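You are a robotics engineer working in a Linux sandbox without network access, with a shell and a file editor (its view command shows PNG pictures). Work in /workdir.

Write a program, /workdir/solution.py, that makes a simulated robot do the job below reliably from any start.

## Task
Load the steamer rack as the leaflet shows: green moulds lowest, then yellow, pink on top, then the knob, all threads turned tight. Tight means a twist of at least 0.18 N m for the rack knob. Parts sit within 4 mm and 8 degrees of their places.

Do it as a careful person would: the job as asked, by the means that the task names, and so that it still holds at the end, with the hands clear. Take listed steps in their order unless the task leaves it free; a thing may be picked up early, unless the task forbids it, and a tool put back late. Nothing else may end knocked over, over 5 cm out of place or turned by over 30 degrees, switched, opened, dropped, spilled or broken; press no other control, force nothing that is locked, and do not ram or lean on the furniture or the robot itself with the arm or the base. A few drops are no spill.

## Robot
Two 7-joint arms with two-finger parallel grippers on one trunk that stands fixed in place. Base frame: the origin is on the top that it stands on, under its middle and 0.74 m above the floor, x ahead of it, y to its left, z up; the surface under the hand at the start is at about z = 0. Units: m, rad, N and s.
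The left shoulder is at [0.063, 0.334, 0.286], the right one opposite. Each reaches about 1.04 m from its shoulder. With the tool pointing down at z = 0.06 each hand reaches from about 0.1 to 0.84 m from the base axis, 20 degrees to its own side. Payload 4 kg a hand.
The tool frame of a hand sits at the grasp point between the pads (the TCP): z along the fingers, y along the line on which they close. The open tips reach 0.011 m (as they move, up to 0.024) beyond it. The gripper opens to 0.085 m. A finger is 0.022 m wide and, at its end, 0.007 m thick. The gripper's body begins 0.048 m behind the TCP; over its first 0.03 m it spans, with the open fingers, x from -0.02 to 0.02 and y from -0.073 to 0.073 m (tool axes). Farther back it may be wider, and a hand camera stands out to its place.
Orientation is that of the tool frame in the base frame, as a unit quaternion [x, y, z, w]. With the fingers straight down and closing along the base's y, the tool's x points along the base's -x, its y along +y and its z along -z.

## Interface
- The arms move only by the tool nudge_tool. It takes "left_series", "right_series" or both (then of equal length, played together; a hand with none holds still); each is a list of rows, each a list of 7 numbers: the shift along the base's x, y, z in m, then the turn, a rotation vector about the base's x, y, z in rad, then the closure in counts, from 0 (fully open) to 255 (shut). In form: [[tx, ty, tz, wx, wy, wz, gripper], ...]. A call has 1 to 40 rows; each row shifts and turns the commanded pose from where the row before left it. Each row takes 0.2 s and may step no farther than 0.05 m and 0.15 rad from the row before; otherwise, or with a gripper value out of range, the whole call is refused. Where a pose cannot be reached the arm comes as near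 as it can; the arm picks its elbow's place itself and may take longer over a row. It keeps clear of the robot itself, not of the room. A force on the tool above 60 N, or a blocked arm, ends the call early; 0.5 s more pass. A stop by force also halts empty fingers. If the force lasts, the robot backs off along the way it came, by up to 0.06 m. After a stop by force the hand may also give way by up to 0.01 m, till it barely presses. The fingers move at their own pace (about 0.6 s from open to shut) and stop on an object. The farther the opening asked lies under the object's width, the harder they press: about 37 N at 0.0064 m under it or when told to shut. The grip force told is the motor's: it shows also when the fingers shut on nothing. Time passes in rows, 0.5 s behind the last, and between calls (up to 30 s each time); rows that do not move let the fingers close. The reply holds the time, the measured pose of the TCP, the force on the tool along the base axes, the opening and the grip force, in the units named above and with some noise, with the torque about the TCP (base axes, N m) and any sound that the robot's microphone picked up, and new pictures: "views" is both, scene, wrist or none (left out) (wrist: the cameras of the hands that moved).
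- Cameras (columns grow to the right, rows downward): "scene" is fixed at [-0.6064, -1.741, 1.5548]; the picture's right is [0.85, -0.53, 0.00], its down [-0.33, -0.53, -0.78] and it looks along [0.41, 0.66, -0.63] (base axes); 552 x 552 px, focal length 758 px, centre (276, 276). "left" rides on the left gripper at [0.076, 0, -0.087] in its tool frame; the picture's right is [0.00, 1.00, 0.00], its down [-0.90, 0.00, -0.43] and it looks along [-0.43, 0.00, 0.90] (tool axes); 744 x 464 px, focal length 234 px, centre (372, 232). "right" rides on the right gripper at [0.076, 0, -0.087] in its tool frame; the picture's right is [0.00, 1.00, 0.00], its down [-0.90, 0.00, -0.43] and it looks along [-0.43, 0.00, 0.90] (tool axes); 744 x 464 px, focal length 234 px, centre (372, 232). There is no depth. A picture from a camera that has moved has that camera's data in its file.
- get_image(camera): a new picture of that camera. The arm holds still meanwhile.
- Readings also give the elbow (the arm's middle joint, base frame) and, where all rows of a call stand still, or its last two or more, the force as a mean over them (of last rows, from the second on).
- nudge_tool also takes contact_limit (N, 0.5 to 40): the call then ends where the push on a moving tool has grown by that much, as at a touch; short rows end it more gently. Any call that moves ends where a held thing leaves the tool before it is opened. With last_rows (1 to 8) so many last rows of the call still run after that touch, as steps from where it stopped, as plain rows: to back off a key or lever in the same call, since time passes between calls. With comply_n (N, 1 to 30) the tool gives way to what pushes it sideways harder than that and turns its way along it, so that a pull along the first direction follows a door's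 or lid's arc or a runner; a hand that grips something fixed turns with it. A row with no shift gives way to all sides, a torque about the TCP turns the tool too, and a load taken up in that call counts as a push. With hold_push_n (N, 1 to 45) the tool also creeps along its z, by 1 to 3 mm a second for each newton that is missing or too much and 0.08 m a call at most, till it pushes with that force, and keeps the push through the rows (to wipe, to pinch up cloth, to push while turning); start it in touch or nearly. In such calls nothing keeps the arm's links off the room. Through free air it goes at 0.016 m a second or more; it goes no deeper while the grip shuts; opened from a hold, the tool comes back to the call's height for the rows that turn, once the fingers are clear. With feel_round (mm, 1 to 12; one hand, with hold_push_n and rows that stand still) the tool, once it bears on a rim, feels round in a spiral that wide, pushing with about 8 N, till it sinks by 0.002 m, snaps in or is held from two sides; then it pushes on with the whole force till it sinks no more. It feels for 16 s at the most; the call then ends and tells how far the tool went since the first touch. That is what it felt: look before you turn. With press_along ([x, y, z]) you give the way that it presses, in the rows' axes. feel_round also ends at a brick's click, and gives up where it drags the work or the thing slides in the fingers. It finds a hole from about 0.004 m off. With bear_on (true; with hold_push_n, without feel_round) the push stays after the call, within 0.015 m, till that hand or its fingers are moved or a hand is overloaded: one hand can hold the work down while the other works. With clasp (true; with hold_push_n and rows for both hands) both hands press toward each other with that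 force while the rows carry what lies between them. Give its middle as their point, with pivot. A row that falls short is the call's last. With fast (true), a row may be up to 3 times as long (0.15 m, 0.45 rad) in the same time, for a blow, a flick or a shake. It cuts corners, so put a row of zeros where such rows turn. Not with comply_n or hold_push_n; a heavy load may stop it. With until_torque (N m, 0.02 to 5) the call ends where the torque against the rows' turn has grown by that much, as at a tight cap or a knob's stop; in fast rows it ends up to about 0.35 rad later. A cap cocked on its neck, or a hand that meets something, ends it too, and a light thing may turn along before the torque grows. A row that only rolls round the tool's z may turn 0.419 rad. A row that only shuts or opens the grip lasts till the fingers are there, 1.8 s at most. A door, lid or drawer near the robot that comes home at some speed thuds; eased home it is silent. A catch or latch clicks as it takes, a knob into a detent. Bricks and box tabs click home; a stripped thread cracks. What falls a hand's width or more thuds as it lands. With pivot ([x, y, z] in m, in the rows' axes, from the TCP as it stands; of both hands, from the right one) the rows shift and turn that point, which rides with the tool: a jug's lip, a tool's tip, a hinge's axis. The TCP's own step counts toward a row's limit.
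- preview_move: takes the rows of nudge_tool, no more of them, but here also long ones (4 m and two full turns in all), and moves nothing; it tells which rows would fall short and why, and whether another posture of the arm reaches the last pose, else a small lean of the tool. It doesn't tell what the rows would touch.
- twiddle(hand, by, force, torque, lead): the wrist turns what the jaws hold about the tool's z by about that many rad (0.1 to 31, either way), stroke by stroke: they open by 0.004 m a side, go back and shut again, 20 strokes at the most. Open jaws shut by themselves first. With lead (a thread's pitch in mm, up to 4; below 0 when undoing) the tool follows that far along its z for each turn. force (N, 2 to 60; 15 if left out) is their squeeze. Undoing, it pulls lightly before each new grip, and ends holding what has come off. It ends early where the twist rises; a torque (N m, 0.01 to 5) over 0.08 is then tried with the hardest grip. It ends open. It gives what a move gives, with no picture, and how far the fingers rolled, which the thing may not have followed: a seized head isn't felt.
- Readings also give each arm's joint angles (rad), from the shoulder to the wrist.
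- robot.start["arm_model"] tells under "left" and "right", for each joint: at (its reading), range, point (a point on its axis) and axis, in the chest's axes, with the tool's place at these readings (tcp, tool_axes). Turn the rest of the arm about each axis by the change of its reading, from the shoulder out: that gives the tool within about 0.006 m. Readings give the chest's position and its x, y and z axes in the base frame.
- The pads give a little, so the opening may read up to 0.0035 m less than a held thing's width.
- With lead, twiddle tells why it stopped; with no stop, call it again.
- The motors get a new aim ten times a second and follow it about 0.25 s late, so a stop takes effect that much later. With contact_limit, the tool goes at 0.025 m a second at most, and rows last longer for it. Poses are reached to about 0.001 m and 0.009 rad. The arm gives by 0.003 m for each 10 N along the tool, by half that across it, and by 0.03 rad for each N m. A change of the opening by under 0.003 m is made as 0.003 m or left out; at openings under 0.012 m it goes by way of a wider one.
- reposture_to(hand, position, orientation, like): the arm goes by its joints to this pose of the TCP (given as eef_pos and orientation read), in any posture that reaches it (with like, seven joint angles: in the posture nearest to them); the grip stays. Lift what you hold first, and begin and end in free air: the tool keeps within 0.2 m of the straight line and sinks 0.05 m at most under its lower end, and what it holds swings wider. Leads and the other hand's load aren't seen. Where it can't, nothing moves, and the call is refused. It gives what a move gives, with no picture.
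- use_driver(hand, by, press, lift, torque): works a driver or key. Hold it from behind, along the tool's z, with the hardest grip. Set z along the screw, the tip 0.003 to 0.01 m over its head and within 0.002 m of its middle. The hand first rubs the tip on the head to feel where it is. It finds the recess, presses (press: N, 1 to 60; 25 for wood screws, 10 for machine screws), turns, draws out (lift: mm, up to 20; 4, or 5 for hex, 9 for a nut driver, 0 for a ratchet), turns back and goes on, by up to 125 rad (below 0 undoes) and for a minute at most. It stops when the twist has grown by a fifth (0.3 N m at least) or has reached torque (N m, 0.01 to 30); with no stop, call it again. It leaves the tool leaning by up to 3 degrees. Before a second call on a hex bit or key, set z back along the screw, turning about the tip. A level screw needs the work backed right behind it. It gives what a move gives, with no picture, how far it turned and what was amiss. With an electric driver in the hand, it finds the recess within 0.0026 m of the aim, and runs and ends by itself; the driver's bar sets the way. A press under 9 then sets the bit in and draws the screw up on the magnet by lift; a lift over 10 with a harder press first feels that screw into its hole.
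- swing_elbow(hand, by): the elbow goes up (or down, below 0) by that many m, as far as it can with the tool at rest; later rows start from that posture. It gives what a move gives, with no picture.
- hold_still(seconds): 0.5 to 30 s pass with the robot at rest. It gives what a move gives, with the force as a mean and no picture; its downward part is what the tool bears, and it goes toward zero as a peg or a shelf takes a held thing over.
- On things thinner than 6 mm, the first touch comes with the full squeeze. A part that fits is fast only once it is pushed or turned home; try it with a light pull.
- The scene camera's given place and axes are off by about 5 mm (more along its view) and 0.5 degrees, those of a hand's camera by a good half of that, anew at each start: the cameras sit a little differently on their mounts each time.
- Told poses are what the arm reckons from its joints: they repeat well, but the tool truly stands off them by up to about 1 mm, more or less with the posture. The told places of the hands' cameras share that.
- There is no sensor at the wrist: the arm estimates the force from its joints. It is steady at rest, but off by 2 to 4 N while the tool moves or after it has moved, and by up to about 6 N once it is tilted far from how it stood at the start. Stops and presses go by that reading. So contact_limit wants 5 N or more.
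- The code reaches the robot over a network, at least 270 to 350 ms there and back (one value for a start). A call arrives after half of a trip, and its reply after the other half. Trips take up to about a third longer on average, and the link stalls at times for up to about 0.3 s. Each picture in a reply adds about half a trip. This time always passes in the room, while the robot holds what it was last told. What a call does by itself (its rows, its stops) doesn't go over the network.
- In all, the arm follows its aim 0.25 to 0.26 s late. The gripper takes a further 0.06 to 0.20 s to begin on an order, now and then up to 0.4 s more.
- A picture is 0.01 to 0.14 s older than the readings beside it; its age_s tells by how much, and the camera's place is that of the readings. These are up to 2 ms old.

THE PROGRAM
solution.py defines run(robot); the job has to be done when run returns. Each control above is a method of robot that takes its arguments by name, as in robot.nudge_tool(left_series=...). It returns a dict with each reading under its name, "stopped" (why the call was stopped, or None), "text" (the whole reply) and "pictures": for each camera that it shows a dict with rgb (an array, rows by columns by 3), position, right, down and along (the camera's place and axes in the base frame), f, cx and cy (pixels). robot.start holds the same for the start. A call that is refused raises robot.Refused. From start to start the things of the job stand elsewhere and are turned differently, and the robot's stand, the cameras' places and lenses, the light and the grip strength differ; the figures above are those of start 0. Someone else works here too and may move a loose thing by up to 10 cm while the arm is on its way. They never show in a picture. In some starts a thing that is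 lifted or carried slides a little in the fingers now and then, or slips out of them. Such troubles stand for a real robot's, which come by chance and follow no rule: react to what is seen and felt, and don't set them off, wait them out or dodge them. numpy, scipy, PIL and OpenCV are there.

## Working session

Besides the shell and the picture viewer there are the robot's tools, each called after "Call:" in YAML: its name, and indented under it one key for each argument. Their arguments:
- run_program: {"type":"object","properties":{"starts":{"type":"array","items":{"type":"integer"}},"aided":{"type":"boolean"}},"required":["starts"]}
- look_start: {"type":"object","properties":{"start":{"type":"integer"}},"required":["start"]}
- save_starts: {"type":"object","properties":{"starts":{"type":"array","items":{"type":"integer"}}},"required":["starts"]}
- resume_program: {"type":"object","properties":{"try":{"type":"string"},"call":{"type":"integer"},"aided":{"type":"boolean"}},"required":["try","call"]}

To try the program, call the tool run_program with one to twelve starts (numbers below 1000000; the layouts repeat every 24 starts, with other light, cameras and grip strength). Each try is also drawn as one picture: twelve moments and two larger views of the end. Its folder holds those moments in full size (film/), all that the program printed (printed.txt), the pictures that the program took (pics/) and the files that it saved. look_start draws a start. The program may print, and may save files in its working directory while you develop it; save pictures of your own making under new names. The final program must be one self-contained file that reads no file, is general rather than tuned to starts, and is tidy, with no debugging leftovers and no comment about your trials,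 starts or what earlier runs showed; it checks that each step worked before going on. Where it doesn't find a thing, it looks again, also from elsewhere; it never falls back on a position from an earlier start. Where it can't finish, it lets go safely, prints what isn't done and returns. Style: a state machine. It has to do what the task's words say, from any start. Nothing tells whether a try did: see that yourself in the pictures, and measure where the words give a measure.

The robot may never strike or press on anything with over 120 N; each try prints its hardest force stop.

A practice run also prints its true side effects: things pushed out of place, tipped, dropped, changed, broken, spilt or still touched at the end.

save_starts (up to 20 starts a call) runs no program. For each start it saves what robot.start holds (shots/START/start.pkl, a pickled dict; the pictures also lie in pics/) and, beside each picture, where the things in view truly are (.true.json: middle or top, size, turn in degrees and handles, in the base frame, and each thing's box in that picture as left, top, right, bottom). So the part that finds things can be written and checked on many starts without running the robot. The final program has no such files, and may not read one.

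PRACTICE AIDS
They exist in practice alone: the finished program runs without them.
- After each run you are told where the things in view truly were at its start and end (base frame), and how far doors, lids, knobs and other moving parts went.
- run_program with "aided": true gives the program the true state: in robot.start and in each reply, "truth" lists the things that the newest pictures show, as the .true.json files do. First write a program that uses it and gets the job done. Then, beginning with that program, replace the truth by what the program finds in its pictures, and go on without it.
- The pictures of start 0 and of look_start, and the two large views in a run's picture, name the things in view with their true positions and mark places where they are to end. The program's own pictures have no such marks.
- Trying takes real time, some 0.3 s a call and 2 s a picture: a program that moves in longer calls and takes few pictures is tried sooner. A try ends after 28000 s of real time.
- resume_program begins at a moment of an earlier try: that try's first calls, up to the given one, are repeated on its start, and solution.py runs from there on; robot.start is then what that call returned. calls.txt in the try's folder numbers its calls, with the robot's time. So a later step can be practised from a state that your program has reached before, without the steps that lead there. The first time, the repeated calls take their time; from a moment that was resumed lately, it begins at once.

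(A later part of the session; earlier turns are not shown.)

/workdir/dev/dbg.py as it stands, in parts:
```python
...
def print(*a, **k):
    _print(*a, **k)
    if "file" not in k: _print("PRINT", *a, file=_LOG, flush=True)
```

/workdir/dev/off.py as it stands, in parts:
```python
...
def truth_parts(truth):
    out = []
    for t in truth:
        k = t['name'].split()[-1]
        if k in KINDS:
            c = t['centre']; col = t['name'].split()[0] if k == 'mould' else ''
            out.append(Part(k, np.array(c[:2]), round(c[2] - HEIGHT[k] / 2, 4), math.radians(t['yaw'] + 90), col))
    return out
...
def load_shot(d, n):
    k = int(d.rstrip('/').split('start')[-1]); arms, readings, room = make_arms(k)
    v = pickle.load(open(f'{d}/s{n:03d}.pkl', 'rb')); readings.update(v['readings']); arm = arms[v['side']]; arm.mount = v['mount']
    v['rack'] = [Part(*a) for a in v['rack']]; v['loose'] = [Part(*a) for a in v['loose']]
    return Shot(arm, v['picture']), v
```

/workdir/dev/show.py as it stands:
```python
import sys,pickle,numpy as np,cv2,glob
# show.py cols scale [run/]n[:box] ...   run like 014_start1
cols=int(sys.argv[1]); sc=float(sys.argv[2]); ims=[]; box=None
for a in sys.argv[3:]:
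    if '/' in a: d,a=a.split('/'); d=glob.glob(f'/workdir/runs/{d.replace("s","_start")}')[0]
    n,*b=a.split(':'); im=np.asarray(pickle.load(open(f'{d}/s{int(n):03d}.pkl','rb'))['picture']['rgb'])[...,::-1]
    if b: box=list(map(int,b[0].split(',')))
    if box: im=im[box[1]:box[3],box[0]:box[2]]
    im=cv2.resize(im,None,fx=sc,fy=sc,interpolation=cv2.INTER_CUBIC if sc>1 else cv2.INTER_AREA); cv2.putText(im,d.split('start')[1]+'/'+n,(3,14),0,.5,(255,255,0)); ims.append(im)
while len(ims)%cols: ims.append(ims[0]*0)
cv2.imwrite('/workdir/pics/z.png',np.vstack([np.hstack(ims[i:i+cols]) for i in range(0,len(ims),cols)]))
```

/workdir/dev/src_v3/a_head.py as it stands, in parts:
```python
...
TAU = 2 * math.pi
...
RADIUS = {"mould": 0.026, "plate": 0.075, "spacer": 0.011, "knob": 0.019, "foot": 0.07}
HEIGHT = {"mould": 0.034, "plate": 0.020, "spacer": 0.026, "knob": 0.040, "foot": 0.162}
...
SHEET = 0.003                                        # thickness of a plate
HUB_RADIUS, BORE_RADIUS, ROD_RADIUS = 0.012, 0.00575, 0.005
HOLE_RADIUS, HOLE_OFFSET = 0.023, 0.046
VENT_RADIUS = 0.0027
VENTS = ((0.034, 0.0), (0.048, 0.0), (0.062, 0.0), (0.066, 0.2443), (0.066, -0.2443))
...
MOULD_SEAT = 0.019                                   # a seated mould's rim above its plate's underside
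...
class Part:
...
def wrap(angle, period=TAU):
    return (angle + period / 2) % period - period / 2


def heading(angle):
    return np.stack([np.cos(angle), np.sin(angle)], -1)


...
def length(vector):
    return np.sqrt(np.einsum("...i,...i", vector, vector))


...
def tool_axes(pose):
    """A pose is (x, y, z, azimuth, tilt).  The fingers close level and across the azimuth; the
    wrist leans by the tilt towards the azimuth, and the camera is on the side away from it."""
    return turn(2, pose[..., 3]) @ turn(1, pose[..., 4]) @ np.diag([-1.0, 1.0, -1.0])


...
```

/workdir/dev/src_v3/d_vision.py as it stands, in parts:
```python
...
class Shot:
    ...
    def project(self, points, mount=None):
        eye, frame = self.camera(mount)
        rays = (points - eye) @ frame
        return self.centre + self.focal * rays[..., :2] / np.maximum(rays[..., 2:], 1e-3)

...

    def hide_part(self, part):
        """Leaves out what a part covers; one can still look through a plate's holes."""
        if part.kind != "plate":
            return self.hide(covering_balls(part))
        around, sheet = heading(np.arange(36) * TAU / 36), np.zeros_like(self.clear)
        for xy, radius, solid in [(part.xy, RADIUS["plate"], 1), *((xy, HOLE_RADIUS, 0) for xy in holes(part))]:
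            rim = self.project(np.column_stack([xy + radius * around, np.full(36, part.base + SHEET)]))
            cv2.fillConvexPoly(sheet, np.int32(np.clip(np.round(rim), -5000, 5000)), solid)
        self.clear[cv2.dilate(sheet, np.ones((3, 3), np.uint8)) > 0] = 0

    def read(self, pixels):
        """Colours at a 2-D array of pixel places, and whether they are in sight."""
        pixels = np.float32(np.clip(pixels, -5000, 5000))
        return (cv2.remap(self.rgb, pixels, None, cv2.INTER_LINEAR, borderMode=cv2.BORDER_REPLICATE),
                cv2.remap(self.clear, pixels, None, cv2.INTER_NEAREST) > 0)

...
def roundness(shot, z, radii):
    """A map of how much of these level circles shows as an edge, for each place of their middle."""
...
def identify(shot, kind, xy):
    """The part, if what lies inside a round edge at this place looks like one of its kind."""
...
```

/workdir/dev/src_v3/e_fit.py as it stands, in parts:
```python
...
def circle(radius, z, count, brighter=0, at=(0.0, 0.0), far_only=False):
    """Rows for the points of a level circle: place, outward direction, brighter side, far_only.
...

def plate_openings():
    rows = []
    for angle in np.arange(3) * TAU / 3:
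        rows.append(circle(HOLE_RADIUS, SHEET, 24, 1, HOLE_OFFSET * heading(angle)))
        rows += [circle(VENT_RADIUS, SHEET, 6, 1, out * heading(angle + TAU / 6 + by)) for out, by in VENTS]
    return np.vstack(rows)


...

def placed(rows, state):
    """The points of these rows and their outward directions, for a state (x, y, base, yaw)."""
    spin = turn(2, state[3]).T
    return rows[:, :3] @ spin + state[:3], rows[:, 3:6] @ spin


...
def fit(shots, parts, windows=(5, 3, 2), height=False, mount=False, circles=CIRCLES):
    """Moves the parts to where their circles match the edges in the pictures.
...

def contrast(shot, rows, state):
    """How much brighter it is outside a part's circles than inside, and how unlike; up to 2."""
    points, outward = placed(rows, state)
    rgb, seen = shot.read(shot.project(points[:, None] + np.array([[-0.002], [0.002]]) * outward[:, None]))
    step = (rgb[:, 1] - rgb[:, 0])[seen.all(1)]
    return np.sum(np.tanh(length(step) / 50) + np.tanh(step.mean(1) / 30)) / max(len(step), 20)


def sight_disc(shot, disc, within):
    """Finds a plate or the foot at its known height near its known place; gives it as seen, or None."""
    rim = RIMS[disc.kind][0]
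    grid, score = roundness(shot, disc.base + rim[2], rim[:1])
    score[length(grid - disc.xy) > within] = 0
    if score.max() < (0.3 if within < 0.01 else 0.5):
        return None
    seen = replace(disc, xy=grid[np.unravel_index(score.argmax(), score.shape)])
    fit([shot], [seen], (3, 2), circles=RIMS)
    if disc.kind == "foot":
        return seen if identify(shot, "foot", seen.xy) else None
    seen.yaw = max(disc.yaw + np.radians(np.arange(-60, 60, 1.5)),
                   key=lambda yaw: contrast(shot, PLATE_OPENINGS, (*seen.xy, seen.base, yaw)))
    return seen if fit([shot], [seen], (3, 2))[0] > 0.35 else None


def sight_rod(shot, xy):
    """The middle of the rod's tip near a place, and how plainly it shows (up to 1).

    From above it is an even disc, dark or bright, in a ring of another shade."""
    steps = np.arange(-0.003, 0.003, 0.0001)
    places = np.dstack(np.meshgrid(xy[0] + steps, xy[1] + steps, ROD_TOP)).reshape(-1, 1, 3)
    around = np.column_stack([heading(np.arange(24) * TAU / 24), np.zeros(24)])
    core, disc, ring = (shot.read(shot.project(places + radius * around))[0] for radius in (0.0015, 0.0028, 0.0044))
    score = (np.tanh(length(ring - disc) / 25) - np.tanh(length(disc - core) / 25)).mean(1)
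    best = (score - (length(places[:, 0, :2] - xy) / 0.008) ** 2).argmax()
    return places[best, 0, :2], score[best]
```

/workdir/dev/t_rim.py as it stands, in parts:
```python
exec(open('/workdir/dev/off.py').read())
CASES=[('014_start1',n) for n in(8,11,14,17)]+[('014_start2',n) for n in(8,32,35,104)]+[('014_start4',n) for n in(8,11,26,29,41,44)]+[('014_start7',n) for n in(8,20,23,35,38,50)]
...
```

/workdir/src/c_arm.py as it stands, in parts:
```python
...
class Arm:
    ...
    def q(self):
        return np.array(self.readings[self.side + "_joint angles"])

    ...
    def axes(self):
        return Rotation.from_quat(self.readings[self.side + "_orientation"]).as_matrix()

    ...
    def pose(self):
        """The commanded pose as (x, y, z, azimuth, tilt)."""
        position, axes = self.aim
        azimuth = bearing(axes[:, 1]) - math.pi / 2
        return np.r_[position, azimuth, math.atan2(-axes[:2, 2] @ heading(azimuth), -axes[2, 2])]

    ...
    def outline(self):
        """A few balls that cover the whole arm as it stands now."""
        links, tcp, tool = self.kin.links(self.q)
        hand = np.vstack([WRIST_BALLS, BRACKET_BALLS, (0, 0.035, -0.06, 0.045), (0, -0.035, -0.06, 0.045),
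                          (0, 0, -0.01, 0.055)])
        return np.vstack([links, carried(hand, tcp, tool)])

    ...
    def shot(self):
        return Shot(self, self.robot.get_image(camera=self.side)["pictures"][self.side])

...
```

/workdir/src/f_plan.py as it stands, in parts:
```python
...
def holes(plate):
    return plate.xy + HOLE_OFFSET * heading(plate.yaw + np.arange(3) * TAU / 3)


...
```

```bash
cd /workdir; cp -r src dev/src_v4; python3 - <<'E'
s=open('src/e_fit.py').read()
old=s[s.index("def plate_openings():"):s.index("def placed(rows")]
new='''def plate_openings(filled=()):
    """Rows for a plate's vents and holes; in place of a hole that is filled, the mould's rim shows."""
    rows = []
    for number, angle in enumerate(np.arange(3) * TAU / 3):
        hole = HOLE_OFFSET * heading(angle)
        rows.append(circle(0.025, MOULD_SEAT, 24, 0, hole) if number in filled else circle(HOLE_RADIUS, SHEET, 24, 1, hole))
        rows += [circle(VENT_RADIUS, SHEET, 6, 1, out * heading(angle + TAU / 6 + by)) for out, by in VENTS]
    return np.vstack(rows)


RIMS = {"plate": circle(RADIUS["plate"], SHEET, 120, -1), "foot": circle(0.069, 0.0075, 120)}
CIRCLES = {"plate": np.vstack([RIMS["plate"][::2], circle(BORE_RADIUS, HEIGHT["plate"], 12), plate_openings()]),
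           "foot": RIMS["foot"], "mould": circle(0.025, 0.034, 60),
           "knob": np.vstack([circle(0.0161, 0.04, 60), circle(0.018, 0.038, 48, far_only=True)]),
           "spacer": np.vstack([circle(0.011, 0.0255, 36), circle(0.0056, 0.025, 24)])}


'''
s=s.replace(old,new)
old=s[s.index("def contrast(shot"):s.index("def sight_rod(")]
new='''def contrast(shot, rows, state):
    """How unlike it is outside a part's circles and inside, and how well the brighter side fits; up to 2."""
    points, outward = placed(rows, state)
    rgb, seen = shot.read(shot.project(points[:, None] + np.array([[-0.002], [0.002]]) * outward[:, None]))
    step, seen = rgb[:, 1] - rgb[:, 0], seen.all(1)
    brighter = np.where(rows[:, 6] == 0, length(step) / 2, rows[:, 6] * step.mean(1))
    return np.sum((np.tanh(length(step) / 50) + np.tanh(brighter / 30))[seen]) / max(seen.sum(), 20)


def sight_disc(shot, disc, moulds, within):
    """Finds the foot, or a plate with these moulds in it, at its known height near its known place.

    Gives it as seen, or None."""
    rim, seen = RIMS[disc.kind][0], replace(disc)
    if within > 0.01:
        grid, score = roundness(shot, disc.base + rim[2], rim[:1])
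        score[length(grid - disc.xy) > within] = 0
        seen.xy = grid[np.unravel_index(score.argmax(), score.shape)]
    match = fit([shot], [seen], (5, 3, 2), circles=RIMS)[0]
    if disc.kind == "foot":
        return seen if match > 0.5 and identify(shot, "foot", seen.xy) else None
    openings = plate_openings([length(holes(disc) - mould.xy).argmin() for mould in moulds])
    span = 180 if moulds and within > 0.01 else 60
    seen.yaw = max(disc.yaw + np.radians(np.arange(-span, span, 1.5)),
                   key=lambda yaw: contrast(shot, openings, (*seen.xy, seen.base, yaw)) - 0.02 * abs(yaw - disc.yaw))
    match = fit([shot], [seen], (3, 2), circles={"plate": np.vstack([RIMS["plate"][::2], openings])})[0]
    sight_disc.match = match
    return seen if match > 0.35 and length(seen.xy - disc.xy) < within else None


'''
s=s.replace(old,new)
open('src/e_fit.py','w').write(s)

s=open('src/d_vision.py').read()
old=s[s.index("    def hide_part(self"):s.index("    def read(self")]
new='''    def outline(self, xy, z, radius):
        """The pixels round a level circle."""
        rim = np.column_stack([xy + radius * heading(np.arange(36) * TAU / 36), np.full(36, z)])
        return np.int32(np.clip(np.round(self.project(rim)), -5000, 5000))

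    def hide_part(self, part):
        """Leaves out what a part covers; one can still look through a plate's holes."""
        cover, radius = np.zeros_like(self.clear), RADIUS[part.kind]
        if part.kind == "plate":
            cv2.fillConvexPoly(cover, self.outline(part.xy, part.base + SHEET, radius), 1)
            for hole in holes(part):
                cv2.fillConvexPoly(cover, self.outline(hole, part.base + SHEET, HOLE_RADIUS), 0)
        else:
            ends = np.vstack([self.outline(part.xy, z, radius) for z in (part.base, part.top)])
            cv2.fillConvexPoly(cover, cv2.convexHull(ends), 1)
        self.clear[cv2.dilate(cover, np.ones((3, 3), np.uint8)) > 0] = 0

'''
s=s.replace(old,new)
open('src/d_vision.py','w').write(s)
E
cat > dev/t_disc.py <<'E'
exec(open('/workdir/dev/off.py').read())
rng=np.random.default_rng(0)
def tier(rack):
    plate=next((p for p in rack[::-1] if p.kind=='plate'),None)
    return plate,[p for p in rack[rack.index(plate):] if p.kind=='mould'] if plate else []
pos=[];neg=[];wide=[]
for d in sys.argv[1:]:
    for f in sorted(glob.glob(d+'/s*.pkl')):
        n=int(f[-7:-4]); shot,v=load_shot(d,n)
        if v['state'] not in('align','check'): continue
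        plate,moulds=tier(v['rack']); goal=Part(*v['move']['goal']); part=Part(*v['move']['part'])
        if not plate or (v['state']=='align' and goal.kind!='mould'): continue
        if v['state']=='align':
            pick=v['move']['pick']; hold=(np.r_[part.xy,part.base]-pick[:3])@tool_axes(pick); p=shot.arm.position+shot.arm.axes@hold
            shot.hide_part(replace(part,xy=p[:2],base=p[2]))
        tp=[t for t in truth_parts(v['truth'] or []) if t.kind=='plate' and abs(t.base-plate.base)<.004]
        sight_disc.match=0; s=sight_disc(shot,plate,moulds,.006); m=sight_disc.match; pos.append(m)
        err=None if not(s and tp) else (((s.xy-tp[0].xy)*1000).round(1),round(math.degrees(wrap(s.yaw-tp[0].yaw,TAU/6)),1))
        ns=[]
        for k in range(4):
            dx=heading(rng.uniform(0,TAU))*rng.uniform(.012,.1); sight_disc.match=0
            r=sight_disc(shot,replace(plate,xy=plate.xy+dx),[replace(q,xy=q.xy+dx) for q in moulds],.006); ns.append(round(float(sight_disc.match),2)); neg.append(sight_disc.match)
        dx=heading(rng.uniform(0,TAU))*.06; sight_disc.match=0; w=sight_disc(shot,replace(plate,xy=plate.xy+dx),[replace(q,xy=q.xy+dx) for q in moulds],.14)
        print(d[-8:],n,v['state'],goal.kind,len(moulds),f'{m:.2f}',err,ns,'wide',f'{sight_disc.match:.2f}',w and s and (round(length(w.xy-s.xy)*1000,1),round(math.degrees(wrap(w.yaw-s.yaw)))),flush=True)
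print('pos',np.percentile(pos,[0,5,25,50]),'neg',np.percentile(neg,[50,90,99,100]))
E
export OMP_NUM_THREADS=1; python3 dev/t_disc.py runs/019_start{0,7} 2>&1 | cut -c1-170
```

```text
9_start0 13 check plate 0 0.84 (array([ 0.2, -0.6]), -0.4) [0.08, 0.12, 0.1, 0.08] wide 0.85 (np.float64(0.1), 0)
9_start0 15 align mould 0 0.81 (array([0.4, 0.2]), -0.6) [0.08, 0.08, 0.1, 0.05] wide 0.77 (np.float64(0.0), 0)
9_start0 16 check mould 1 0.82 (array([0. , 0.2]), -0.3) [0.08, 0.1, 0.13, 0.09] wide 0.82 (np.float64(0.0), 0)
9_start0 18 align mould 1 0.75 (array([-0.1,  0.6]), -0.6) [0.07, 0.08, 0.14, 0.06] wide 0.76 (np.float64(0.0), 0)
9_start0 19 check mould 2 0.79 (array([-0.2,  1. ]), -0.5) [0.05, 0.14, 0.17, 0.09] wide 0.76 (np.float64(0.0), 0)
9_start0 21 align mould 2 0.69 (array([-0.2, -0.2]), -0.2) [0.17, 0.11, 0.03, 0.07] wide 0.65 (np.float64(0.1), 0)
9_start0 22 check mould 3 0.79 (array([-0.9, -0.2]), -0.7) [0.15, 0.09, 0.2, 0.18] wide 0.82 (np.float64(0.0), 0)
9_start0 25 check spacer 3 0.74 (array([0.4, 1.2]), -0.4) [0.15, 0.07, 0.11, 0.12] wide 0.75 (np.float64(0.1), 0)
9_start0 28 check plate 0 0.85 (array([0.4, 1. ]), 0.4) [0.05, 0.06, 0.09, 0.1] wide 0.85 (np.float64(0.0), 0)
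9_start0 33 align mould 0 0.87 (array([-0.1,  0.4]), 0.1) [0.13, 0.08, 0.08, 0.13] wide 0.81 (np.float64(0.0), 0)
9_start0 34 check mould 1 0.66 (array([-0.8, -1. ]), 0.1) [0.07, 0.16, 0.1, 0.11] wide 0.64 (np.float64(0.1), 0)
9_start0 36 align mould 1 0.69 (array([ 0. , -2.2]), 0.8) [0.12, 0.09, 0.07, 0.08] wide 0.62 (np.float64(0.1), 0)
9_start0 37 check mould 2 0.74 (array([-0.3, -0.5]), 0.3) [0.1, 0.15, 0.16, 0.12] wide 0.67 (np.float64(0.1), 0)
9_start0 39 align mould 2 0.58 (array([0.4, 0.9]), -0.0) [0.16, 0.19, 0.09, 0.09] wide 0.59 (np.float64(0.1), 0)
9_start0 40 check mould 3 0.62 (array([0.3, 0.7]), -0.3) [0.18, 0.12, 0.08, 0.13] wide 0.62 (np.float64(0.0), 0)
9_start0 43 check spacer 3 0.65 (array([-0.3,  0.9]), 0.2) [0.2, 0.1, 0.12, 0.12] wide 0.68 (np.float64(0.1), 0)
9_start0 46 check plate 0 0.84 (array([ 0.2, -0.9]), -0.5) [0.15, 0.08, 0.16, 0.15] wide 0.84 (np.float64(0.0), 0)
9_start0 48 align mould 0 0.87 (array([ 0.5, -0.8]), -0.6) [0.07, 0.08, 0.07, 0.1] wide 0.84 (np.float64(0.0), 0)
9_start0 49 check mould 1 0.77 (array([-0.2, -0.8]), -0.5) [0.04, 0.06, 0.07, 0.07] wide 0.79 (np.float64(0.0), 0)
9_start0 51 align mould 1 0.65 (array([ 0.6, -1.6]), -0.4) [0.07, 0.09, 0.15, 0.14] wide 0.62 (np.float64(0.0), 0)
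9_start0 52 check mould 2 0.67 (array([ 0.7, -0.8]), -0.1) [0.16, 0.09, 0.13, 0.12] wide 0.67 (np.float64(0.0), 0)
9_start0 54 align mould 2 0.65 (array([0.9, 0.3]), 0.0) [0.09, 0.11, 0.11, 0.15] wide 0.63 (np.float64(0.1), 0)
9_start0 55 check mould 3 0.68 (array([0.9, 0.9]), -0.2) [0.05, 0.16, 0.1, 0.06] wide 0.61 (np.float64(0.1), 0)
9_start0 58 check knob 3 0.71 (array([0.1, 0.6]), 0.1) [0.12, 0.09, 0.14, 0.12] wide 0.68 (np.float64(0.0), 0)
9_start7 9 check plate 0 0.84 (array([0.2, 1.9]), -0.2) [0.1, 0.1, 0.15, 0.14] wide 0.82 (np.float64(0.0), 0)
9_start7 11 align mould 0 0.86 (array([-0.2,  0.6]), -0.3) [0.1, 0.05, 0.06, 0.06] wide 0.84 (np.float64(0.0), 0)
9_start7 12 check mould 1 0.85 (array([-0.6,  0.9]), -0.3) [0.09, 0.08, 0.08, 0.13] wide 0.86 (np.float64(0.0), 0)
9_start7 14 align mould 1 0.79 (array([-0.5,  1.2]), -0.3) [0.04, 0.05, 0.74, 0.14] wide 0.77 (np.float64(0.0), 0)
9_start7 15 check mould 2 0.76 (array([-0.1,  0.9]), 0.3) [0.07, 0.14, 0.11, 0.13] wide 0.78 (np.float64(0.0), 0)
9_start7 17 align mould 2 0.86 (array([-0.2,  1.5]), 0.3) [0.14, 0.15, 0.16, 0.18] wide 0.86 (np.float64(0.1), 0)
9_start7 18 check mould 3 0.84 (array([-0.3,  1.6]), 0.4) [0.13, 0.12, 0.09, 0.17] wide 0.81 (np.float64(0.0), 0)
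9_start7 21 check spacer 3 0.79 (array([0.2, 1.1]), 0.5) [0.12, 0.14, 0.12, 0.16] wide 0.83 (np.float64(0.0), 0)
9_start7 24 check plate 0 0.86 (array([0. , 1.4]), 0.3) [0.12, 0.14, 0.11, 0.09] wide 0.87 (np.float64(0.0), 0)
9_start7 26 align mould 0 0.93 (array([0.4, 0.9]), 0.2) [0.07, 0.12, 0.15, 0.13] wide 0.90 (np.float64(0.0), 0)
9_start7 27 check mould 1 0.86 (array([ 0.5, -0.1]), 0.3) [0.11, 0.09, 0.18, 0.12] wide 0.84 (np.float64(0.0), 0)
9_start7 29 align mould 1 0.62 (array([-0.5,  0.5]), -0.8) [0.11, 0.12, 0.09, 0.26] wide 0.64 (np.float64(0.1), 0)
9_start7 30 check mould 2 0.85 (array([-1.3,  0.6]), -0.3) [0.13, 0.12, 0.12, 0.13] wide 0.84 (np.float64(0.0), 0)
9_start7 32 align mould 2 0.76 (array([-1.1,  0.8]), -0.2) [0.15, 0.1, 0.14, 0.18] wide 0.77 (np.float64(0.0), 0)
9_start7 33 check mould 3 0.82 (array([-0.1,  0.7]), -0.1) [0.15, 0.18, 0.09, 0.11] wide 0.81 (np.float64(0.0), 0)
9_start7 36 check spacer 3 0.78 (array([0.6, 0.4]), -0.0) [0.11, 0.15, 0.15, 0.15] wide 0.78 (np.float64(0.0), 0)
9_start7 39 check plate 0 0.89 (array([-0.7,  1.1]), 0.4) [0.11, 0.16, 0.21, 0.15] wide 0.89 (np.float64(0.0), 0)
9_start7 41 align mould 0 0.92 (array([-0.9, -0.1]), 0.3) [0.11, 0.11, 0.06, 0.14] wide 0.94 (np.float64(0.0), 0)
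9_start7 42 check mould 1 0.86 (array([-1. , -0.2]), 0.3) [0.08, 0.13, 0.12, 0.09] wide 0.87 (np.float64(0.0), 0)
9_start7 44 align mould 1 0.82 (array([-0.7, -0.4]), 0.3) [0.07, 0.08, 0.06, 0.12] wide 0.85 (np.float64(0.0), 0)
9_start7 45 check mould 2 0.80 (array([-0.7,  0.6]), 0.4) [0.21, 0.11, 0.07, 0.16] wide 0.80 (np.float64(0.0), 0)
9_start7 47 align mould 2 0.76 (array([-1.3,  1. ]), 0.2) [0.1, 0.12, 0.05, 0.13] wide 0.74 (np.float64(0.0), 0)
9_start7 48 check mould 3 0.77 (array([-0.2,  1. ]), 0.2) [0.05, 0.12, 0.09, 0.12] wide 0.76 (np.float64(0.0), 0)
9_start7 51 check knob 3 0.79 (array([0. , 1.7]), 0.6) [0.14, 0.12, 0.16, 0.1] wide 0.81 (np.float64(0.0), 0)
pos [0.585 0.63  0.731 0.792] neg [0.114 0.162 0.216 0.738]
```

```bash
cd /workdir; cat > dev/t_rod2.py <<'E'
exec(open('/workdir/dev/off.py').read())
rng=np.random.default_rng(0)
def tier(rack):
    plate=next((p for p in rack[::-1] if p.kind=='plate'),None)
    return plate,[p for p in rack[rack.index(plate):] if p.kind=='mould'] if plate else []
for d in sys.argv[1:]:
    for f in sorted(glob.glob(d+'/s*.pkl')):
        n=int(f[-7:-4]); shot,v=load_shot(d,n)
        if v['state']!='align': continue
        plate,moulds=tier(v['rack']); goal=Part(*v['move']['goal']); part=Part(*v['move']['part'])
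        if goal.kind=='mould' or not goal.racked: continue
        pick=v['move']['pick']; hold=(np.r_[part.xy,part.base]-pick[:3])@tool_axes(pick); p=shot.arm.position+shot.arm.axes@hold
        shot.arm.aim=shot.arm.position,shot.arm.axes
        held=replace(part,xy=p[:2],base=p[2],yaw=part.yaw+wrap(shot.arm.pose[3]-pick[3])); m=fit([shot],[held],(9,5,3,2),height=held.kind in('plate','knob'))[0]
        rod,pl=sight_rod(shot,v['foot']); shot.hide_part(held); disc=plate or Part('foot',v['foot'])
        rim=fit([shot],[replace(disc,xy=rod)],(3,2),circles=RIMS)[0]
        sight_disc.match=0; s=sight_disc(shot,disc,moulds,.006); dm=sight_disc.match; ns=[]
        for k in range(5):
            dx=heading(rng.uniform(0,TAU))*rng.uniform(.02,.1); sight_disc.match=0
            r=sight_disc(shot,replace(disc,xy=disc.xy+dx),[replace(q,xy=q.xy+dx) for q in moulds],.006); ns.append(round(float(sight_disc.match),2) if plate else round(float(fit([shot],[replace(disc,xy=rod+dx)],(3,2),circles=RIMS)[0]),2))
        print(d[-8:],n,goal.kind,len(v['rack']),f'held {m:.2f} rod {pl:.2f} rim {rim:.2f} disc {dm:.2f}',s and ((s.xy-rod)*1000).round(1),ns,flush=True)
E
export OMP_NUM_THREADS=1; python3 dev/t_rod2.py runs/019_start{0,2,7,12} 2>&1 | cut -c1-170; sort -n /tmp/a.txt | cut -c1-200
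```

```text
9_start0 8 plate 0 held 0.80 rod 0.45 rim 0.46 disc 0.00 [-0.  -1.4] [0.0, 0.0, 0.0, 0.0, 0.04]
9_start0 12 plate 0 held 0.84 rod 0.32 rim 0.64 disc 0.00 [-0.9 -2.3] [0.73, 0.08, 0.0, 0.0, 0.07]
9_start0 24 spacer 4 held 0.50 rod 0.64 rim 0.84 disc 0.81 [ 0.4 -0.1] [0.6, 0.12, 0.1, 0.08, 0.1]
9_start0 27 plate 5 held 0.83 rod 0.38 rim 0.64 disc 0.69 [0.5 1.2] [0.16, 0.11, 0.33, 0.09, 0.12]
9_start0 42 spacer 9 held 0.61 rod 0.79 rim 0.79 disc 0.72 [-0.5 -1.1] [0.1, 0.11, 0.25, 0.06, 0.21]
9_start0 45 plate 10 held 0.81 rod 0.47 rim 0.50 disc 0.62 [-0.4 -0.8] [0.0, 0.0, 0.13, 0.09, 0.28]
9_start0 57 knob 14 held 0.04 rod 0.89 rim 0.71 disc 0.64 [-0.  -0.6] [0.1, 0.05, 0.1, 0.08, 0.11]
9_start2 8 plate 0 held 0.33 rod 0.47 rim 0.67 disc 0.00 [-0.3  0.3] [0.17, 0.0, 0.21, 0.17, 0.04]
9_start2 25 spacer 4 held 0.52 rod 0.39 rim 0.76 disc 0.81 [0.4 0.7] [0.26, 0.11, 0.12, 0.14, 0.13]
9_start2 28 plate 5 held 0.88 rod 0.79 rim 0.74 disc 0.76 [0.7 0.2] [0.24, 0.17, 0.04, 0.04, 0.29]
9_start2 40 spacer 9 held 0.74 rod 0.78 rim 0.86 disc 0.84 [-1.  -0.5] [0.19, 0.16, 0.12, 0.14, 0.2]
9_start2 43 plate 10 held 0.86 rod 0.72 rim 0.80 disc 0.63 [-0.5 -1.4] [0.7, 0.23, 0.18, 0.43, 0.26]
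9_start2 64 knob 14 held 0.87 rod 0.95 rim 0.83 disc 0.82 [-0.4 -0.2] [0.1, 0.12, 0.16, 0.18, 0.16]
9_start7 8 plate 0 held 0.85 rod 0.91 rim 0.58 disc 0.00 [0.1 0.4] [0.13, 0.12, 0.0, 0.2, 0.0]
9_start7 20 spacer 4 held 0.54 rod 0.71 rim 0.90 disc 0.90 [ 0.7 -0.1] [0.3, 0.13, 0.2, 0.13, 0.14]
9_start7 23 plate 5 held 0.84 rod 0.92 rim 0.57 disc 0.80 [0.3 0.1] [0.07, 0.07, 0.21, 0.2, 0.66]
9_start7 35 spacer 9 held 0.63 rod 0.81 rim 0.88 disc 0.89 [ 0.7 -0.6] [0.18, 0.33, 0.16, 0.12, 0.13]
9_start7 38 plate 10 held 0.81 rod 0.89 rim 0.65 disc 0.61 [-0.2 -0.2] [0.23, 0.1, 0.08, 0.08, 0.04]
9_start7 50 knob 14 held 0.92 rod 0.74 rim 0.81 disc 0.81 [ 0.9 -0.5] [0.2, 0.1, 0.08, 0.12, 0.17]
_start12 8 plate 0 held 0.83 rod 0.47 rim 0.58 disc 0.00 [-0.5  0.7] [0.0, 0.38, 0.0, 0.0, 0.0]
_start12 20 spacer 4 held 0.57 rod 0.68 rim 0.83 disc 0.76 [-0.7 -0. ] [0.18, 0.2, 0.19, 0.15, 0.08]
_start12 23 plate 5 held 0.79 rod 0.47 rim 0.63 disc 0.76 [ 0.5 -0.4] [0.07, 0.12, 0.06, 0.19, 0.25]
_start12 35 spacer 9 held 0.47 rod 0.62 rim 0.79 disc 0.78 [-1.  -0.3] [0.13, 0.2, 0.09, 0.19, 0.13]
_start12 38 plate 10 held 0.80 rod 0.54 rim 0.61 disc 0.67 [-0.9 -1.2] [0.14, 0.06, 0.08, 0.11, 0.03]
_start12 50 knob 14 held 0.61 rod 0.79 rim 0.71 disc 0.69 [-0.7 -0.3] [0.05, 0.08, 0.05, 0.05, 0.18]
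0 cpu21 t351 sw14 [m] [p] [p] survey0s pL1.5 mR1.4 mR0.5 mR0.6 sL1.0 pL0.7 mR0.8 mR0.4 mR0.6 sL0.7 pL0.5 mR0.7 mR0.4 mR0.3 kL0.7
0 cpu26 t377 sw16 [m] [p] [m] survey0s pL0.9 mR1.3 mR0.7 mR0.6 sL0.7 pL0.7 mR2.9 mR1.7 mR1.0 sL0.8 pL1.0 mR0.8 mR0.4 mR0.3 kL0.6
1 cpu43 t392 sw20 [m] [s] [m] survey0s pL0.8 mR2.0 mR2.3 mR1.3 sL0.9 pL0.6 mR0.4 mR0.6 mR3.0 sL1.0 pL1.5 mR3.0 mR2.8 mR2.2 kL0.6
1 cpu46 t449 sw31 [m] [m] [k] survey0s pL0.8 mR2.0 mR2.3 mR1.7 sL0.9 pL0.6 mR0.5 mR0.6 mR3.2 sL1.3 pL1.1 mR2.7 mR2.2 mR2.0 kL0.4
2 cpu39 t411 sw25 [m] [s] [m] survey0s pL1.8 mR0.6 mR0.8 mR0.8 sL2.0(14s) pL0.6 mR0.8 mR0.4 mR0.3 sL0.7 pL1.0 mR1.7 mR0.4 mR0.3 kL0.4
2 cpu41 t416 sw27 [m] [m] [m] survey0s pL1.8 mR0.4 mR1.0 mR0.9 sL2.0(17s) pL0.7 mR0.8 mR1.9 mR0.3 sL1.0 pL1.0 mR1.5 mR0.4 mR0.3 kL0.4
3 cpu16 t349 sw11 [m] [m] [s] survey0s pL0.6 mR0.9 mR0.4 mR0.6 sL0.6 pL0.9 mR0.5 mR0.2 mR0.4 sL1.2 pL0.9 mR0.3 mR0.3 mR0.3 kL1.3
3 cpu18 t339 sw10 [m] [f] [p] survey0s pL0.5 mR0.8 mR0.4 mR0.6 sL1.0 pL0.8 mR0.4 mR0.4 mR0.5 sL0.8 pL0.9 mR0.3 mR0.2 mR0.3 kL0.4
4 cpu31 t384 sw23 [k] [p] [m] survey0s pL1.2 mR0.8 mR1.9 mR2.5 sL0.8 pL0.9 mR2.2 mR1.9 mR0.5 sL3.1 pL2.4 mR0.5 mR0.4 mR0.3 kL2.7
4 cpu37 t407 sw20 [m] [s] [p] survey0s pL0.6 mR0.8 mR0.4 mR3.9 sL1.0 pL1.2 mR2.4 mR1.8 mR2.5 sL0.9 pL0.6 mR2.0 mR1.7 mR1.9 kL~0.5 kL0.4
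```

```bash
cd /workdir; rm -f pics/z.png; python3 dev/show.py 2 1 019s0/57 019s7/50 019s2/8 019s0/8; grep -A3 "shot s057" runs/019_start0/log.txt | cut -c1-200;  grep -A3 "shot s008" runs/019_start2/log.txt | cut -c1-200
```

```text
  #331 shot s057 left
    truth near rack: [('pinmo', [0.293, -0.135, 0.128], -115.0, 0), ('pinmo', [0.218, -0.109, 0.128], -15.0, 0), ('pinmo', [0.232, -0.186, 0.128], 0.0, 0), ('rackn', [0.181, -0.105, 0.207], 125.0, 0)]
  fit knob n1 -> [ 0.1804 -0.1047] base 0.1874 yaw 90.0 d [0. 0. 0.] match [0.]
  rod [ 0.2481 -0.1422] 0.89 [0.4 1.2]
  #43 shot s008 left
    truth near rack: [('stefo', [0.239, -0.014, 0.081], 89.0, 0), ('stepl', [0.239, -0.016, 0.197], -60.0, 1)]
  fit plate n1 -> [ 0.2399 -0.016 ] base 0.1868 yaw 15.4 d [ 0.1 -0.1 -1. ] match [0.31]
  rod [ 0.2403 -0.0148] 0.47 [0.4 0.6]
```

View /workdir/pics/z.png

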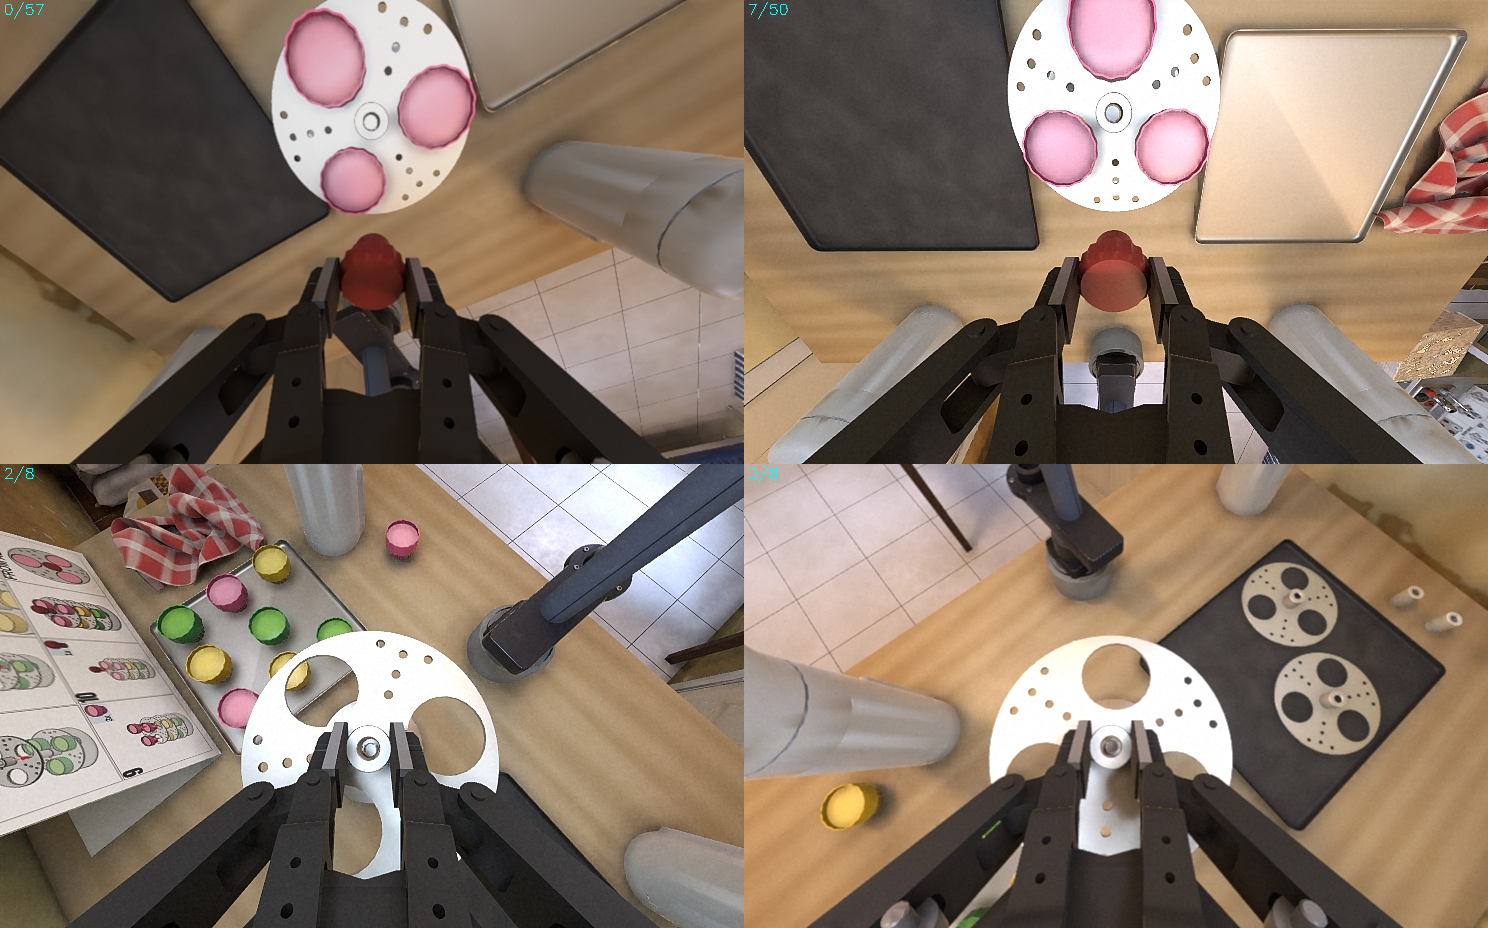

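```bash
cd /workdir; grep -B22 -A12 "shot s008" runs/019_start2/log.txt | cut -c1-230
```

```text
  #28 t64.2 l other {'by': -0.04177262003496929} pos [0.3058 0.2144 0.2328] F [-0.3, 0.3, -2.0] M [-0.04, 0.04, -0.1] open 0.0397 grip 0.1 q [ 1.93  0.59  2.23  2.3   2.44 -1.17 -1.94] stop None 
  #29 t66.9 l 9 {} pos [0.3175 0.1816 0.2169] F [2.1, -0.7, -2.1] M [0.16, 0.34, -0.11] open 0.0397 grip 0.0 q [ 1.95  0.17  2.    2.32  2.47 -0.93 -1.36] stop None 
  #30 t69.0 l other {'by': -0.062001611697252046} pos [0.3173 0.1814 0.2167] F [-0.2, -1.1, -2.0] M [0.19, -0.11, -0.14] open 0.0397 grip 0.1 q [ 1.54  0.58  1.99  2.32  2.23 -1.36 -0.95] stop None 
  #31 t71.7 l 9 {} pos [0.2743 0.1809 0.1728] F [2.2, 1.2, -0.3] M [-0.02, 0.27, -0.12] open 0.0397 grip 0.0 q [ 1.    0.5   1.33  2.3   2.3  -1.35 -0.24] stop None 
  #32 t73.4 l other {'by': -0.06370958126035198} pos [0.274  0.1807 0.1726] F [1.8, 2.5, -1.3] M [-0.33, 0.29, -0.01] open 0.0397 grip 0.1 q [ 1.06  0.76  1.62  2.3   2.25 -1.63 -0.02] stop None 
  #33 t75.7 l 7 {} pos [0.2148 0.2061 0.0851] F [1.0, 0.0, -3.3] M [-0.05, 0.5, 0.09] open 0.0397 grip 0.0 q [ 0.87  0.96  1.2   2.3   2.27 -1.48  0.54] stop None 
  #34 shot s007 left
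    truth near rack: [('stefo', [0.239, -0.014, 0.081], 89.0, 0)]
  fit plate n1 -> [0.2097 0.2024] base 0.0035 yaw 0.0 d [ 0.3  0.3 -0.5] match [0.9]
  fit plate n4 -> [0.2095 0.2023] base 0.0038 yaw -0.0 d [-0.1 -0.1  0.3] match [0.89]
  fit plate n1 -> [0.2097 0.2024] base 0.0038 yaw 0.0 d [0.2 0.1 0. ] match [0.96]
== grasp (rack 0)
  #35 t77.9 l 2 {} pos [0.2161 0.2067 0.06  ] F [0.0, 0.9, -0.8] M [0.01, 0.15, 0.27] open 0.0397 grip 0.1 q [ 0.84  1.03  1.15  2.3   2.2  -1.45  0.59] stop None 
  #36 t79.7 l 2 {'contact_limit': 8} pos [0.216  0.2067 0.0347] F [1.1, 1.3, -0.1] M [0.05, 0.19, 0.26] open 0.0397 grip 0.0 q [ 0.81  1.09  1.09  2.3   2.14 -1.42  0.62] stop None 
  #37 t80.9 l 1 {} pos [0.216  0.2068 0.0349] F [0.9, 1.3, 0.1] M [0.02, 0.17, 0.21] open 0.0235 grip 38.3 q [ 0.81  1.08  1.09  2.3   2.14 -1.42  0.62] stop None 
== carry (rack 0)
  #38 t82.3 l 3 {} pos [0.2166 0.2067 0.0454] F [2.4, 2.0, -2.4] M [-0.21, 0.48, -0.06] open 0.0235 grip 37.5 q [ 0.82  1.06  1.12  2.3   2.16 -1.44  0.61] stop None 
  #39 t83.8 l 3 {} pos [0.2155 0.2064 0.1015] F [0.5, -0.8, -2.9] M [0.18, 0.3, -0.04] open 0.0235 grip 38.3 q [ 0.89  0.92  1.24  2.29  2.32 -1.5   0.5 ] stop None 
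  #40 t86.0 l 7 {} pos [0.245  0.1242 0.2102] F [-0.5, 1.7, -3.1] M [-0.27, 0.16, 0.01] open 0.0235 grip 38.2 q [ 1.19  0.7   1.43  2.1   2.33 -1.75 -0.01] stop None 
  #41 t87.7 l other {'by': 0.05247198391246721} pos [0.2446 0.1246 0.21  ] F [0.8, 1.3, -2.2] M [-0.14, 0.17, 0.04] open 0.0235 grip 38.1 q [ 1.04  0.48  1.08  2.1   2.4  -1.52 -0.23] stop None 
  #42 t90.1 l 7 {} pos [ 0.2441 -0.0097  0.2189] F [1.9, 0.7, -4.7] M [-0.18, 0.56, -0.08] open 0.0229 grip 37.7 q [ 1.34  0.5   1.09  2.04  2.11 -1.43 -0.64] stop None 
== align (rack 0)
  #43 shot s008 left
    truth near rack: [('stefo', [0.239, -0.014, 0.081], 89.0, 0), ('stepl', [0.239, -0.016, 0.197], -60.0, 1)]
  fit plate n1 -> [ 0.2399 -0.016 ] base 0.1868 yaw 15.4 d [ 0.1 -0.1 -1. ] match [0.31]
  rod [ 0.2403 -0.0148] 0.47 [0.4 0.6]
  fit foot n1 -> [ 0.2404 -0.0145] base 0.0000 yaw -0.0 d [0.  0.3 0. ] match [0.58]
  #44 t91.7 l 1 {} pos [ 0.245  -0.0077  0.2186] F [2.2, -0.1, -4.0] M [-0.11, 0.53, -0.11] open 0.0229 grip 37.9 q [ 1.34  0.5   1.08  2.04  2.11 -1.43 -0.64] stop None 
== seat (rack 0)
  #45 t93.2 l 1 {'contact_limit': 8} pos [ 0.2445 -0.0089  0.1998] F [1.7, 0.8, -2.4] M [-0.12, 0.35, 0.14] open 0.0229 grip 37.9 q [ 1.31  0.54  1.05  2.06  2.08 -1.41 -0.59] stop None 
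  #46 t99.4 l 7 {'contact_limit': 8} pos [ 0.2448 -0.0084  0.0651] F [0.8, 0.9, -2.9] M [-0.03, 0.17, 0.06] open 0.0229 grip 37.4 q [ 1.15  0.86  0.87  2.17  1.79 -1.33 -0.21] stop None 
== release (rack 0)
  #47 t100.7 l 1 {} pos [ 0.2448 -0.0084  0.0654] F [0.7, 0.8, -1.7] M [-0.03, 0.17, 0.05] open 0.0393 grip 0.0 q [ 1.15  0.86  0.87  2.17  1.79 -1.33 -0.21] stop None 
  #48 t103.1 l 8 {} pos [ 0.2445 -0.009   0.2131] F [2.0, 0.0, -2.9] M [-0.24, 0.52, -0.2] open 0.0393 grip 0.0 q [ 1.33  0.5   1.07  2.05  2.1  -1.42 -0.63] stop None 
== check (rack 1)
```

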